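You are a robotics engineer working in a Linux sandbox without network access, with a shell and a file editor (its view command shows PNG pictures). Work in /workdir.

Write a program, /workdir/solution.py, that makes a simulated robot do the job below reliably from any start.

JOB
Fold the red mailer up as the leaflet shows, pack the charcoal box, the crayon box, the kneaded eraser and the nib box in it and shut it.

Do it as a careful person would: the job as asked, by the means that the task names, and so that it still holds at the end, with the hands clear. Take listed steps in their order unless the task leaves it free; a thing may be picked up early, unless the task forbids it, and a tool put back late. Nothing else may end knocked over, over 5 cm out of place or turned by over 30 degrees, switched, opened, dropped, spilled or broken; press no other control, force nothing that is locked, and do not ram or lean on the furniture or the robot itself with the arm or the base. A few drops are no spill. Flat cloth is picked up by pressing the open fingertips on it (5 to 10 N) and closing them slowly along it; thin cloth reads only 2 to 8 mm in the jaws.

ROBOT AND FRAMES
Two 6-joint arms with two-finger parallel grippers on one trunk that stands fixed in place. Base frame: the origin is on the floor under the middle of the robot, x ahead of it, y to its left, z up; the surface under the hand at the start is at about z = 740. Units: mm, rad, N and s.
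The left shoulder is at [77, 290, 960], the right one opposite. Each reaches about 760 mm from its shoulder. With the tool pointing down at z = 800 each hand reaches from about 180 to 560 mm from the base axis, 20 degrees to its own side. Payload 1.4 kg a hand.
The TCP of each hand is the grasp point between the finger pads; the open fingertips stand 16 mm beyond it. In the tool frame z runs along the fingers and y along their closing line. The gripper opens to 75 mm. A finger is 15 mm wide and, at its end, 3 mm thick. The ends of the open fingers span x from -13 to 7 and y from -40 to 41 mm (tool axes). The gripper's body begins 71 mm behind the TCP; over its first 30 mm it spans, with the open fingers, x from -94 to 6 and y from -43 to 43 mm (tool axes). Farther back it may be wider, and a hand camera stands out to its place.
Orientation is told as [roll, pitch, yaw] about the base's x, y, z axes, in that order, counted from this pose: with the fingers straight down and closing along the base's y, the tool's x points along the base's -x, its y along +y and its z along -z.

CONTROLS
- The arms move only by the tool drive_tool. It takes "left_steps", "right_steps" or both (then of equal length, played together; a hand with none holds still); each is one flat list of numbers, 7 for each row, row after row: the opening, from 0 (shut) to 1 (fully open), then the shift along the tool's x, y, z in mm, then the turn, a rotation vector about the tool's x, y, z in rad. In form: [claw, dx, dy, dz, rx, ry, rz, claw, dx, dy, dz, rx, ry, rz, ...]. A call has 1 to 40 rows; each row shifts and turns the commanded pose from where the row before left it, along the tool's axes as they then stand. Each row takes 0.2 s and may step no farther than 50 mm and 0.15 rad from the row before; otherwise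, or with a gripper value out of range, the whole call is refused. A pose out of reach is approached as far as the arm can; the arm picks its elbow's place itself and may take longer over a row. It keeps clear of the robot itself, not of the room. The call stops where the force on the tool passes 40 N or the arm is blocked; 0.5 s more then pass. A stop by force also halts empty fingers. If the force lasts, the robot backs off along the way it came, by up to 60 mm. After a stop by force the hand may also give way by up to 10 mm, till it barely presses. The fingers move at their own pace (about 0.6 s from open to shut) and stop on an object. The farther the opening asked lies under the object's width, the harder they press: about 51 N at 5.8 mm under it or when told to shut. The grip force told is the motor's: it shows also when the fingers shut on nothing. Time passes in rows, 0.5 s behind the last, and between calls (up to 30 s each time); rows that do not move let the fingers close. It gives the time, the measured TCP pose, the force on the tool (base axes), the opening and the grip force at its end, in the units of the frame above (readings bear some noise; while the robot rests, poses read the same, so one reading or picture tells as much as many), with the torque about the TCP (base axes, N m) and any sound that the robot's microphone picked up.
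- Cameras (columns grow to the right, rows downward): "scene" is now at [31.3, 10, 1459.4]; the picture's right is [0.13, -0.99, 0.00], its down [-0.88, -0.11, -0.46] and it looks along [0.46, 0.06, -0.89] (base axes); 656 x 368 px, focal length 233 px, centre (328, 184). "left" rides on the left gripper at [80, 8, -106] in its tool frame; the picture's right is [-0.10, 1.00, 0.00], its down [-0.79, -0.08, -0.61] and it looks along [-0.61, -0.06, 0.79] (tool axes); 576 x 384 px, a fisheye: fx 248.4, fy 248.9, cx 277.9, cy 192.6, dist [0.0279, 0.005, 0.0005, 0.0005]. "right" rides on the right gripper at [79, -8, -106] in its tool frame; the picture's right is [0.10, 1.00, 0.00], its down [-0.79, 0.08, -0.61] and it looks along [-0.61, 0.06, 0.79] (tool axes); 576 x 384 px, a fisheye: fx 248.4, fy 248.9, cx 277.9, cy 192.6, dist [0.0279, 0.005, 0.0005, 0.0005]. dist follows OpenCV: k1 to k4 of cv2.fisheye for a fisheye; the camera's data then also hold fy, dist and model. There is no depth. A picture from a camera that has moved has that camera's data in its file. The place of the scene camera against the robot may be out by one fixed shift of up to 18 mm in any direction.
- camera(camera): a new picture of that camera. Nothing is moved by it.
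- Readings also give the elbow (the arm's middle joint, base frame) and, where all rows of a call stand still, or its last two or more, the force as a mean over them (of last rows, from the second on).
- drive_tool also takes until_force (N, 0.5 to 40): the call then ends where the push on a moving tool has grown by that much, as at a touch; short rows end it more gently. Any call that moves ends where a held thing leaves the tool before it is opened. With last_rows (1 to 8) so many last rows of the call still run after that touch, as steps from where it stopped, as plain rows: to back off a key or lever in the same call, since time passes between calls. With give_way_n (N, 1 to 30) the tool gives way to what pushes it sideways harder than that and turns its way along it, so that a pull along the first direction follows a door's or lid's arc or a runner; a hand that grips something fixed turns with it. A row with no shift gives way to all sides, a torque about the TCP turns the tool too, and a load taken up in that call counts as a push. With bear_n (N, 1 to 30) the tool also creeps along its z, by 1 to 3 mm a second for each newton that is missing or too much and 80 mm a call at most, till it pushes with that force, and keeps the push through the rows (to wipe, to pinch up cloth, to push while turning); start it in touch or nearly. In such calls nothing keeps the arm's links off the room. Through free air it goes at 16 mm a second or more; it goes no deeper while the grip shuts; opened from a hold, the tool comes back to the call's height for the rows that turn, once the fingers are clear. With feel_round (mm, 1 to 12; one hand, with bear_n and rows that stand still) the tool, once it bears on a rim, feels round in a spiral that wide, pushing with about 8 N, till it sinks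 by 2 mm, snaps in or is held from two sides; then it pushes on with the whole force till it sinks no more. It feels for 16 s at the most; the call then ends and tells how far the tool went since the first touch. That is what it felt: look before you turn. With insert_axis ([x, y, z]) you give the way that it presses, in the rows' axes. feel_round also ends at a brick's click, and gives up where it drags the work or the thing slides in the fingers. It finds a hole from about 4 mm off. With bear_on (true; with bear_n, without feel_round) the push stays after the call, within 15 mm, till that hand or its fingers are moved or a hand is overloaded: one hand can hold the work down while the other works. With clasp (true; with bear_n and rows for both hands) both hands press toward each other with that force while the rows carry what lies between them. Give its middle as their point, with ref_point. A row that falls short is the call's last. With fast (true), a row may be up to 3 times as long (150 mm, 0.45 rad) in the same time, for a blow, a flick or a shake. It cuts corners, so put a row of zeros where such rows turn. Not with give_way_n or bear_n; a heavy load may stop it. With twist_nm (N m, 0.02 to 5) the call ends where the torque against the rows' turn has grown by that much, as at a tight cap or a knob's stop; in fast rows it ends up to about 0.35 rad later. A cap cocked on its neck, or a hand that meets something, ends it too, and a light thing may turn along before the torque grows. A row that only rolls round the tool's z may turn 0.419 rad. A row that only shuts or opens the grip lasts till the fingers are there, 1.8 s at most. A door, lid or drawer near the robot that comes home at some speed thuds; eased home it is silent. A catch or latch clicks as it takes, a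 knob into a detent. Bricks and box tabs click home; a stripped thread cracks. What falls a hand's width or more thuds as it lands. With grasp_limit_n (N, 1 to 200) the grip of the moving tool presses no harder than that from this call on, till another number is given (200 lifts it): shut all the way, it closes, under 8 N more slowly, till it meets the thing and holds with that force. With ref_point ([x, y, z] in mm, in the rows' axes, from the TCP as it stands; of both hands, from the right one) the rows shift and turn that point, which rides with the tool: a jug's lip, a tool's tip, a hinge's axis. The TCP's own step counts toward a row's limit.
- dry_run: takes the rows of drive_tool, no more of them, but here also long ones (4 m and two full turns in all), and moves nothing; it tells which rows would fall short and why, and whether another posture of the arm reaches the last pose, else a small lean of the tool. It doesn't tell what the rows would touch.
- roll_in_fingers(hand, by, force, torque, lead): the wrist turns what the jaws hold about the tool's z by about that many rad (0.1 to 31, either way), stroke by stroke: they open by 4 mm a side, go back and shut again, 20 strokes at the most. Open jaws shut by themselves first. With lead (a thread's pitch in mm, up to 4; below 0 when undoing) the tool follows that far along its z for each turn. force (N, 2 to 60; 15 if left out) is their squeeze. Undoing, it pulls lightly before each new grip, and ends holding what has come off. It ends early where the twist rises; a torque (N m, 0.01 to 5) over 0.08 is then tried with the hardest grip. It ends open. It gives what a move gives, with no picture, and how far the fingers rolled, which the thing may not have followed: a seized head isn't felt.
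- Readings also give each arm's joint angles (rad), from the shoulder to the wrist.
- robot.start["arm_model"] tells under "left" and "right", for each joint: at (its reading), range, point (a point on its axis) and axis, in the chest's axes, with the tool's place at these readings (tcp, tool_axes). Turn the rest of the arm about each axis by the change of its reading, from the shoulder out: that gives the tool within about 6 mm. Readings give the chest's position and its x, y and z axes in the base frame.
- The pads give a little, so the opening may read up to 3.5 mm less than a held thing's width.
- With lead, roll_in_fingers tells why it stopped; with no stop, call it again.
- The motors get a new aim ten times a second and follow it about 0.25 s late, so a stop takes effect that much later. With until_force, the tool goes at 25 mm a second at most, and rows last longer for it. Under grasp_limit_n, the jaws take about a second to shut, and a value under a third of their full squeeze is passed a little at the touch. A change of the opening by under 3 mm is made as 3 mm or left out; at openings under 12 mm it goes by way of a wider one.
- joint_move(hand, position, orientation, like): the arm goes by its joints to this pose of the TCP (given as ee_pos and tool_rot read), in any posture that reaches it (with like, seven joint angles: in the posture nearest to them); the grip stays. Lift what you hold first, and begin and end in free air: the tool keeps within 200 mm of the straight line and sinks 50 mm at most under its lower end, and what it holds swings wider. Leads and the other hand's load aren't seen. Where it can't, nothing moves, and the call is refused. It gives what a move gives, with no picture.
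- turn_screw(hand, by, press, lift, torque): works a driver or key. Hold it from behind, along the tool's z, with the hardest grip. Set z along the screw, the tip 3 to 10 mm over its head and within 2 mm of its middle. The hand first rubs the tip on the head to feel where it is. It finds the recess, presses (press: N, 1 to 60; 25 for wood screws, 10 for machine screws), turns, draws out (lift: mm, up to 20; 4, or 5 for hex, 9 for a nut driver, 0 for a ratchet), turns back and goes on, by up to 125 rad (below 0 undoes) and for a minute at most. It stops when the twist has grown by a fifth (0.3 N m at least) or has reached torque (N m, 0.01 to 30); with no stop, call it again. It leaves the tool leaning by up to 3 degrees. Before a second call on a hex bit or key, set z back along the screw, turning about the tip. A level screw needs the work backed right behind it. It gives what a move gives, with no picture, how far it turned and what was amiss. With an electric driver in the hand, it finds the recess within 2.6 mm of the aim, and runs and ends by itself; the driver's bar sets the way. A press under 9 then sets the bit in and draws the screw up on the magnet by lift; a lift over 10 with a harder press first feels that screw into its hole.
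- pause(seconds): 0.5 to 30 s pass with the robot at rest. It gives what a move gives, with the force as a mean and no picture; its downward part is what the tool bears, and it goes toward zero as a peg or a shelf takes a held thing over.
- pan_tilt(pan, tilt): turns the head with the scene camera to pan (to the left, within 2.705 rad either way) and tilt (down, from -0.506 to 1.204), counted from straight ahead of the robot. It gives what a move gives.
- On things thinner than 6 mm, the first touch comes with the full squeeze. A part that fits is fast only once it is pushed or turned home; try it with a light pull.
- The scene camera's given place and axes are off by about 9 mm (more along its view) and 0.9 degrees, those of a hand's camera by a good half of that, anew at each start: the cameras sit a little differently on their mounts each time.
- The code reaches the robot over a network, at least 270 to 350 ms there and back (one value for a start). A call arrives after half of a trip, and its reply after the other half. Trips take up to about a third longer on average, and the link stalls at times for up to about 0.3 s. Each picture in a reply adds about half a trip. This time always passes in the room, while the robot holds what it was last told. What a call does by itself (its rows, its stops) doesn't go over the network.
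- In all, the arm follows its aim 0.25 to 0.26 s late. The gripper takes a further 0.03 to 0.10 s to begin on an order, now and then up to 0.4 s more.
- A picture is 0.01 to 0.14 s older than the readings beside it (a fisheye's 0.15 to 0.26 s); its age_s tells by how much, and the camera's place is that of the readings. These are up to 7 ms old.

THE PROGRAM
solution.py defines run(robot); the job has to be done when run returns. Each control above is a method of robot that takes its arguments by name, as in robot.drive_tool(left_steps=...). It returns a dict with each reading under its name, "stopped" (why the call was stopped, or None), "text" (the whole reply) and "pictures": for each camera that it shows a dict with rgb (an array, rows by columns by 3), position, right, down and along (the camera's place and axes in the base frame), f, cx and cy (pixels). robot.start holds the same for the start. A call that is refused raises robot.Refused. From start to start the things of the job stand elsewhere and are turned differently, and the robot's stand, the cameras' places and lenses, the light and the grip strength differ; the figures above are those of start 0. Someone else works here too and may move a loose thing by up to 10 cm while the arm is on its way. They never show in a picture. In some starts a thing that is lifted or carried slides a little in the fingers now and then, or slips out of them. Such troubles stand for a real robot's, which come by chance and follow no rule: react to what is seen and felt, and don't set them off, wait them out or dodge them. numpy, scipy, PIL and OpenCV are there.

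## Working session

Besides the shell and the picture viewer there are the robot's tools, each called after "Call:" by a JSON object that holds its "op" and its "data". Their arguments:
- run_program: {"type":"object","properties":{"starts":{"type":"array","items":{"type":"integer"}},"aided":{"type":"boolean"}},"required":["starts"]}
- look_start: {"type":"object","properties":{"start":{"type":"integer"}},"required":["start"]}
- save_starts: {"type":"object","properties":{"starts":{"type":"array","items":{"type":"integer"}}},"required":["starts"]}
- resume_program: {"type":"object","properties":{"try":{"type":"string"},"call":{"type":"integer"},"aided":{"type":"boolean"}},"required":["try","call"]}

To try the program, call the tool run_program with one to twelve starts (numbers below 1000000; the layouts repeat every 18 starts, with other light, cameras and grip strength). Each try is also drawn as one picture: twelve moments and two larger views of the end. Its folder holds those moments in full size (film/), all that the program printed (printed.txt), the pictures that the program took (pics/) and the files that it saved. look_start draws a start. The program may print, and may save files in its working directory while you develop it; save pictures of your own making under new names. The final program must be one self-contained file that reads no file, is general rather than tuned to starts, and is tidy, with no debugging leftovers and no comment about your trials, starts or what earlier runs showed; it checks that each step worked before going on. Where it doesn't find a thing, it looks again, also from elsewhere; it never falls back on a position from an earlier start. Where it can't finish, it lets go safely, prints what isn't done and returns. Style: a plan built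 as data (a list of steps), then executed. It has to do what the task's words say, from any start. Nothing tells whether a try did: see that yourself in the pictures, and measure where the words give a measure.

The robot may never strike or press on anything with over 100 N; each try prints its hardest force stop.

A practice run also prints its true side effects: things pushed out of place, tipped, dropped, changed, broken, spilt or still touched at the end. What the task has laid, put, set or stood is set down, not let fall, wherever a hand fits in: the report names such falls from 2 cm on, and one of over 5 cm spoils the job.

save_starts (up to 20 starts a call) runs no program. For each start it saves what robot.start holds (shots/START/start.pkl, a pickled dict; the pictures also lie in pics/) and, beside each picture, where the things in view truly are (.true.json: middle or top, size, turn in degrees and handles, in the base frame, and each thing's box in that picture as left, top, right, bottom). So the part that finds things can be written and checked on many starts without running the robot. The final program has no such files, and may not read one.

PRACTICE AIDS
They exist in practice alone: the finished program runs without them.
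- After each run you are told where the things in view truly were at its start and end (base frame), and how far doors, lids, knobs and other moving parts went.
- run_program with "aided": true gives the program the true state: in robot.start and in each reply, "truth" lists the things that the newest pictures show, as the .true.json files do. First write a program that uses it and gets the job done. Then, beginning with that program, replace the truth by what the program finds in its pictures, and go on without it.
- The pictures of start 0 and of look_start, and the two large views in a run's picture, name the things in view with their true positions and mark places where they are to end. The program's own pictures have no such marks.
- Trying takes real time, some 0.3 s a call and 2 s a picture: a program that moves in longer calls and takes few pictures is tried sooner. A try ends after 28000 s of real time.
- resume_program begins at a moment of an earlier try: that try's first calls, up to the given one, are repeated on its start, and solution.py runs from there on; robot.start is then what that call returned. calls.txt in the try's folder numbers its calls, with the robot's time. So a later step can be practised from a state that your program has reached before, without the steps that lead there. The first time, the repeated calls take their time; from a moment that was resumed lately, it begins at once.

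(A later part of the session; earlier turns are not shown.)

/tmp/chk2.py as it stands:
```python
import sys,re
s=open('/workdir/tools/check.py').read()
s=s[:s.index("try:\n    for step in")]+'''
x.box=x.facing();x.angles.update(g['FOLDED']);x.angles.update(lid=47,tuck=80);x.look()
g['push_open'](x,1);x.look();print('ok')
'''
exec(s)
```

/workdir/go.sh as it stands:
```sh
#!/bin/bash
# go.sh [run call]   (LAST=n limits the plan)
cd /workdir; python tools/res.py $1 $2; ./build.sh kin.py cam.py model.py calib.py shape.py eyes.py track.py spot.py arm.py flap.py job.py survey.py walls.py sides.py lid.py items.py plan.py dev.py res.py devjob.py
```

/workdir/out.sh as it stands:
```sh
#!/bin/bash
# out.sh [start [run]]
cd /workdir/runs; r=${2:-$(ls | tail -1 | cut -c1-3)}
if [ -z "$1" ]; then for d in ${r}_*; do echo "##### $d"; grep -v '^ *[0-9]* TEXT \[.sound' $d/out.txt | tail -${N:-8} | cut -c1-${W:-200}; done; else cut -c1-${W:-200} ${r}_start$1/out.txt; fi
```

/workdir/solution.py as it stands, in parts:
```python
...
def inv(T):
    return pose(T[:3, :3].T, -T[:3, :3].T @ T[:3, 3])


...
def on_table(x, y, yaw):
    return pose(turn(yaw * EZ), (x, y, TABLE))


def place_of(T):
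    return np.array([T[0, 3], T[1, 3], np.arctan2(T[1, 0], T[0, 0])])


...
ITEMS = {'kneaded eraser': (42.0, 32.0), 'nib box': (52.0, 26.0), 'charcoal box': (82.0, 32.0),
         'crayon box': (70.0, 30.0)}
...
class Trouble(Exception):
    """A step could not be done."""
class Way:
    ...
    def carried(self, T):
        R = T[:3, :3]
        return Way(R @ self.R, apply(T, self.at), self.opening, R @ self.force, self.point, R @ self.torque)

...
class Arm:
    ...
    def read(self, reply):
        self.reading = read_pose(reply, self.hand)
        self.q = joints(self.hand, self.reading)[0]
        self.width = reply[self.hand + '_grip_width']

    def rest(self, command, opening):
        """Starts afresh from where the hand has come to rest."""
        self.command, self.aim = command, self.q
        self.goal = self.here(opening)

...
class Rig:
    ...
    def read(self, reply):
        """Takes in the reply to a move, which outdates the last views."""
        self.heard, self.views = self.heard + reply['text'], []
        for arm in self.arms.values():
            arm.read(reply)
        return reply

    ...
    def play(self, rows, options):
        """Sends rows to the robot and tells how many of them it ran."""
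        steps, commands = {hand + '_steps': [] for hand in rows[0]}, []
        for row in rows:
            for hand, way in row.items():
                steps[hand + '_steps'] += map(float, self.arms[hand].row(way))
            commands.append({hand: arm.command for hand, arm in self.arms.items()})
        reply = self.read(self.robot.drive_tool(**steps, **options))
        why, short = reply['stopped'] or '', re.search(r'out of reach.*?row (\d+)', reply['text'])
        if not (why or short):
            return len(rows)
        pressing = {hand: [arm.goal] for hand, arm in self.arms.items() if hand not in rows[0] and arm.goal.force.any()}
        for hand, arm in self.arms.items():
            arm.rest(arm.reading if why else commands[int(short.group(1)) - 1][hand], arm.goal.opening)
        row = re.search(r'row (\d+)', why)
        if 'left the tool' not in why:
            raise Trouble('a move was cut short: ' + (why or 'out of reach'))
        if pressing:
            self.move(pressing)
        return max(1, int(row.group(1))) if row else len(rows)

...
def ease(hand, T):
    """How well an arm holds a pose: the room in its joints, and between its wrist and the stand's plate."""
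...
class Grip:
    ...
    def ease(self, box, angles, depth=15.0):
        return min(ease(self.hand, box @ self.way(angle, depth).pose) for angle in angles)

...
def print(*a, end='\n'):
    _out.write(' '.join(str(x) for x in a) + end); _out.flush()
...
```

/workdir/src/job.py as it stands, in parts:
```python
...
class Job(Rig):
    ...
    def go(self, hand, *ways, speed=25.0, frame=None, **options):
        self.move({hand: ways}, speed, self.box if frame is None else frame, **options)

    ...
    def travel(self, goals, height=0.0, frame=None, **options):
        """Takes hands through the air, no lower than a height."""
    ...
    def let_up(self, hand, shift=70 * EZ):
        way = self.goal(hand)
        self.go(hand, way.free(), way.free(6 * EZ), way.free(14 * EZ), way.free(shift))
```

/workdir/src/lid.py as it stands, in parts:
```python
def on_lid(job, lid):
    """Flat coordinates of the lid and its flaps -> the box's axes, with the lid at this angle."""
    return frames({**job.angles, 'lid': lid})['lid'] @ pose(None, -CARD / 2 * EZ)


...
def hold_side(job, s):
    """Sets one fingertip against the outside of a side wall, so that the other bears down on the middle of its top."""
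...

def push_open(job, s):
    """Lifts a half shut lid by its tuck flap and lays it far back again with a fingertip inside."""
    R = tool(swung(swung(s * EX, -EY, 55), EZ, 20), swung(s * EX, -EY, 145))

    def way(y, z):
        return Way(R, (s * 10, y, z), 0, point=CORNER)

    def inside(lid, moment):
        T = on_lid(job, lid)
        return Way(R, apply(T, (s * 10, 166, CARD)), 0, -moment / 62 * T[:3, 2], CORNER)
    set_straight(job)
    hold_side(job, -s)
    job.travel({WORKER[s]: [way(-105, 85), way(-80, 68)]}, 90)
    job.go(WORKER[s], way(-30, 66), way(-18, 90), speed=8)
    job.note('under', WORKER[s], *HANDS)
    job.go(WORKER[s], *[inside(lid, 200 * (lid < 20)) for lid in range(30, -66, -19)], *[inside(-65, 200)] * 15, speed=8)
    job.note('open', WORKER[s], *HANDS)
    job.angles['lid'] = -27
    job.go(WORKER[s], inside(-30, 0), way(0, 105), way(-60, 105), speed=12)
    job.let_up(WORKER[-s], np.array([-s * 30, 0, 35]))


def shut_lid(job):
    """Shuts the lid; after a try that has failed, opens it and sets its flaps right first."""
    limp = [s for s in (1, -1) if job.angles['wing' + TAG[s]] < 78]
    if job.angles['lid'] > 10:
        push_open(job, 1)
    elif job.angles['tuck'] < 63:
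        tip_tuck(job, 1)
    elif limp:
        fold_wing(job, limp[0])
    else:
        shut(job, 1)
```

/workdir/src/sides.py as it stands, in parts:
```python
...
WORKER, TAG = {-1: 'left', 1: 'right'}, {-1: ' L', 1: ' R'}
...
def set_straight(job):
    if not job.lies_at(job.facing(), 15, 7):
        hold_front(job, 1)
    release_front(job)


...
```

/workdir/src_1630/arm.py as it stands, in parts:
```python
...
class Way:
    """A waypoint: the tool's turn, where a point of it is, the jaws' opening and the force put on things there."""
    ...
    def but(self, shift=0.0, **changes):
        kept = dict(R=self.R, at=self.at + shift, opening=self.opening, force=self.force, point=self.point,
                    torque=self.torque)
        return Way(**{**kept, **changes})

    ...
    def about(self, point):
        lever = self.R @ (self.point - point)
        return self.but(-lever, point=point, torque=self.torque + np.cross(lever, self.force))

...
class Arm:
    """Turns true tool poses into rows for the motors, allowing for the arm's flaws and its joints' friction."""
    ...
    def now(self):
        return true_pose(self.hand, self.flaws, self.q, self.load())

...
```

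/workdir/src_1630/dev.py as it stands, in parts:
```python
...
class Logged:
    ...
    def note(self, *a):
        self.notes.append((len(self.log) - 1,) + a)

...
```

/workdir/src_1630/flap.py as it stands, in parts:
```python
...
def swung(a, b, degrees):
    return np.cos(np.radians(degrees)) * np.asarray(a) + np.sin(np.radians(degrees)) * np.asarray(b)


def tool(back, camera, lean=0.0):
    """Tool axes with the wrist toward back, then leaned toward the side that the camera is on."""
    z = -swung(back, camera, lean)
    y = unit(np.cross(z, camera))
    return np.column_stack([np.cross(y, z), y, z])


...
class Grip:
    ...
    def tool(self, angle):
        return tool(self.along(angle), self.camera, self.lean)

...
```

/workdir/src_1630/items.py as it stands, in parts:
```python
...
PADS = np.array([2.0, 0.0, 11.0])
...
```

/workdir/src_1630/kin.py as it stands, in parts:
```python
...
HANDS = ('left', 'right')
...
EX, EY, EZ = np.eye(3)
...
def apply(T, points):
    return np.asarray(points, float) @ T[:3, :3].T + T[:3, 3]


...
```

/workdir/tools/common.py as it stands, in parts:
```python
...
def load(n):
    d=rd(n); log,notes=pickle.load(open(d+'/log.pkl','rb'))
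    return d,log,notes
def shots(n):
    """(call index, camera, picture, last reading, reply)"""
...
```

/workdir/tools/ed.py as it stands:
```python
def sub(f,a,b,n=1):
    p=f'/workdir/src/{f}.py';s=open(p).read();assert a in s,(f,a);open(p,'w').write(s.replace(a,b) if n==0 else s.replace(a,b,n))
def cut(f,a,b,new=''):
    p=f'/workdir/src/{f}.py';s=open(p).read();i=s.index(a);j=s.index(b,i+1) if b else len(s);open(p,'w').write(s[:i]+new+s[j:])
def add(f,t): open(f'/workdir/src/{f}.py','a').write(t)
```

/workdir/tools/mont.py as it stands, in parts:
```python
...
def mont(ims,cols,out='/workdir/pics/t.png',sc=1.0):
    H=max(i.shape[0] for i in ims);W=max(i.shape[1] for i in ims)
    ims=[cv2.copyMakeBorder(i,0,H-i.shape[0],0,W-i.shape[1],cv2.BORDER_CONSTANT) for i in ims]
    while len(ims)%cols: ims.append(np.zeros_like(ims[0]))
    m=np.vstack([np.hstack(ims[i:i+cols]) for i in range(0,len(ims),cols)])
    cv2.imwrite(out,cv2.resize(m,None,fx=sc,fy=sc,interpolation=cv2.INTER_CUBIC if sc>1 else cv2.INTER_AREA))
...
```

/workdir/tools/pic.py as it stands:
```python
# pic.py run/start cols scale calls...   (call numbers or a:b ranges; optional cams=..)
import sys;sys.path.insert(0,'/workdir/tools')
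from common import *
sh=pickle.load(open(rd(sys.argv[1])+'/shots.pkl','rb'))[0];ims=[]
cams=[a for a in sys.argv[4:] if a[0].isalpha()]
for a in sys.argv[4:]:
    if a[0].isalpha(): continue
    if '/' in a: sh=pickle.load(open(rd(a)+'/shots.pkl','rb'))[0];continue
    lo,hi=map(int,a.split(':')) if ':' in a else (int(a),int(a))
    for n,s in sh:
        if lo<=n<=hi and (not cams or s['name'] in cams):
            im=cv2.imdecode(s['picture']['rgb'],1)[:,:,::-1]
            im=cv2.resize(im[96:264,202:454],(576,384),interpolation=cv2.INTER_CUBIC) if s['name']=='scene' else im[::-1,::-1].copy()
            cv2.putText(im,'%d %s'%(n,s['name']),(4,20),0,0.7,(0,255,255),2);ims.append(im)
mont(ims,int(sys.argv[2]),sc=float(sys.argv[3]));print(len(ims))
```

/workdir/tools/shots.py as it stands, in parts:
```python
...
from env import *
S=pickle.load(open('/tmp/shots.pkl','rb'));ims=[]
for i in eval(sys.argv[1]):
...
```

```bash
cd /workdir && cat > /tmp/e.py <<'E'
import sys; sys.path.insert(0,'tools')
from ed import *
cut('lid','def push_open','def shut_lid','''def push_open(job, s):
    """Lays a half shut lid far back again, pushing on the edge of its wing."""
    hand, R = WORKER[s], tool(EZ, -swung(s * EX, -EY, 10), -55)

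    def way(lid, moment=0.0):
        T = on_lid(job, lid)
        return Way(R, apply(T, (s * 87, 161, 47)), 0, -moment / 56 * T[:3, 2], -17 * EX)
    set_straight(job)
    hold_side(job, -s)
    start = way(0).but(at=(s * 87, -58, 66))
    job.travel({hand: [start.but([s * 45, 0, 15]), start]}, 90)
    job.go(hand, *[way(lid, 200 * (lid < 20)) for lid in range(39, -66, -13)], *[way(-65, 200)] * 15, speed=8)
    job.note('open', hand, *HANDS)
    job.angles['lid'] = -27
    job.go(hand, way(-40), way(-10), way(-10).but(s * 60 * EX), speed=12)
    job.let_up(WORKER[-s], np.array([-s * 30, 0, 35]))


''')
E
python /tmp/e.py && ./go.sh && python /tmp/chk2.py 6; python /tmp/chk2.py 15; ./go.sh 92/6 484
```

```text
1 stand_aside:1023/play:783 ['left', 'right'] arms 99 upper upper stand 99 upper low 206 upper room 0.06 far -203
Traceback (most recent call last):
  File "/tmp/chk2.py", line 7, in <module>
    exec(s)
    ~~~~^^^
  File "<string>", line 50, in <module>
  File "/workdir/solution.py", line 1718, in push_open
    job.travel({hand: [start.but([s * 45, 0, 15]), start]}, 90)
    ~~~~~~~~~~^^^^^^^^^^^^^^^^^^^^^^^^^^^^^^^^^^^^^^^^^^^^^^^^^
  File "/workdir/solution.py", line 1012, in travel
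    self.move(paths, 40.0, **options)
    ~~~~~~~~~^^^^^^^^^^^^^^^^^^^^^^^^
  File "/workdir/solution.py", line 772, in move
    raise Trouble('the %s hand cannot reach far enough' % hand)
Trouble: the right hand cannot reach far enough
Traceback (most recent call last):
  File "/tmp/chk2.py", line 7, in <module>
    exec(s)
    ~~~~^^^
  File "<string>", line 50, in <module>
  File "/workdir/solution.py", line 1718, in push_open
    job.travel({hand: [start.but([s * 45, 0, 15]), start]}, 90)
    ~~~~~~~~~~^^^^^^^^^^^^^^^^^^^^^^^^^^^^^^^^^^^^^^^^^^^^^^^^^
  File "/workdir/solution.py", line 1012, in travel
    self.move(paths, 40.0, **options)
    ~~~~~~~~~^^^^^^^^^^^^^^^^^^^^^^^^
  File "/workdir/solution.py", line 772, in move
    raise Trouble('the %s hand cannot reach far enough' % hand)
Trouble: the right hand cannot reach far enough
```

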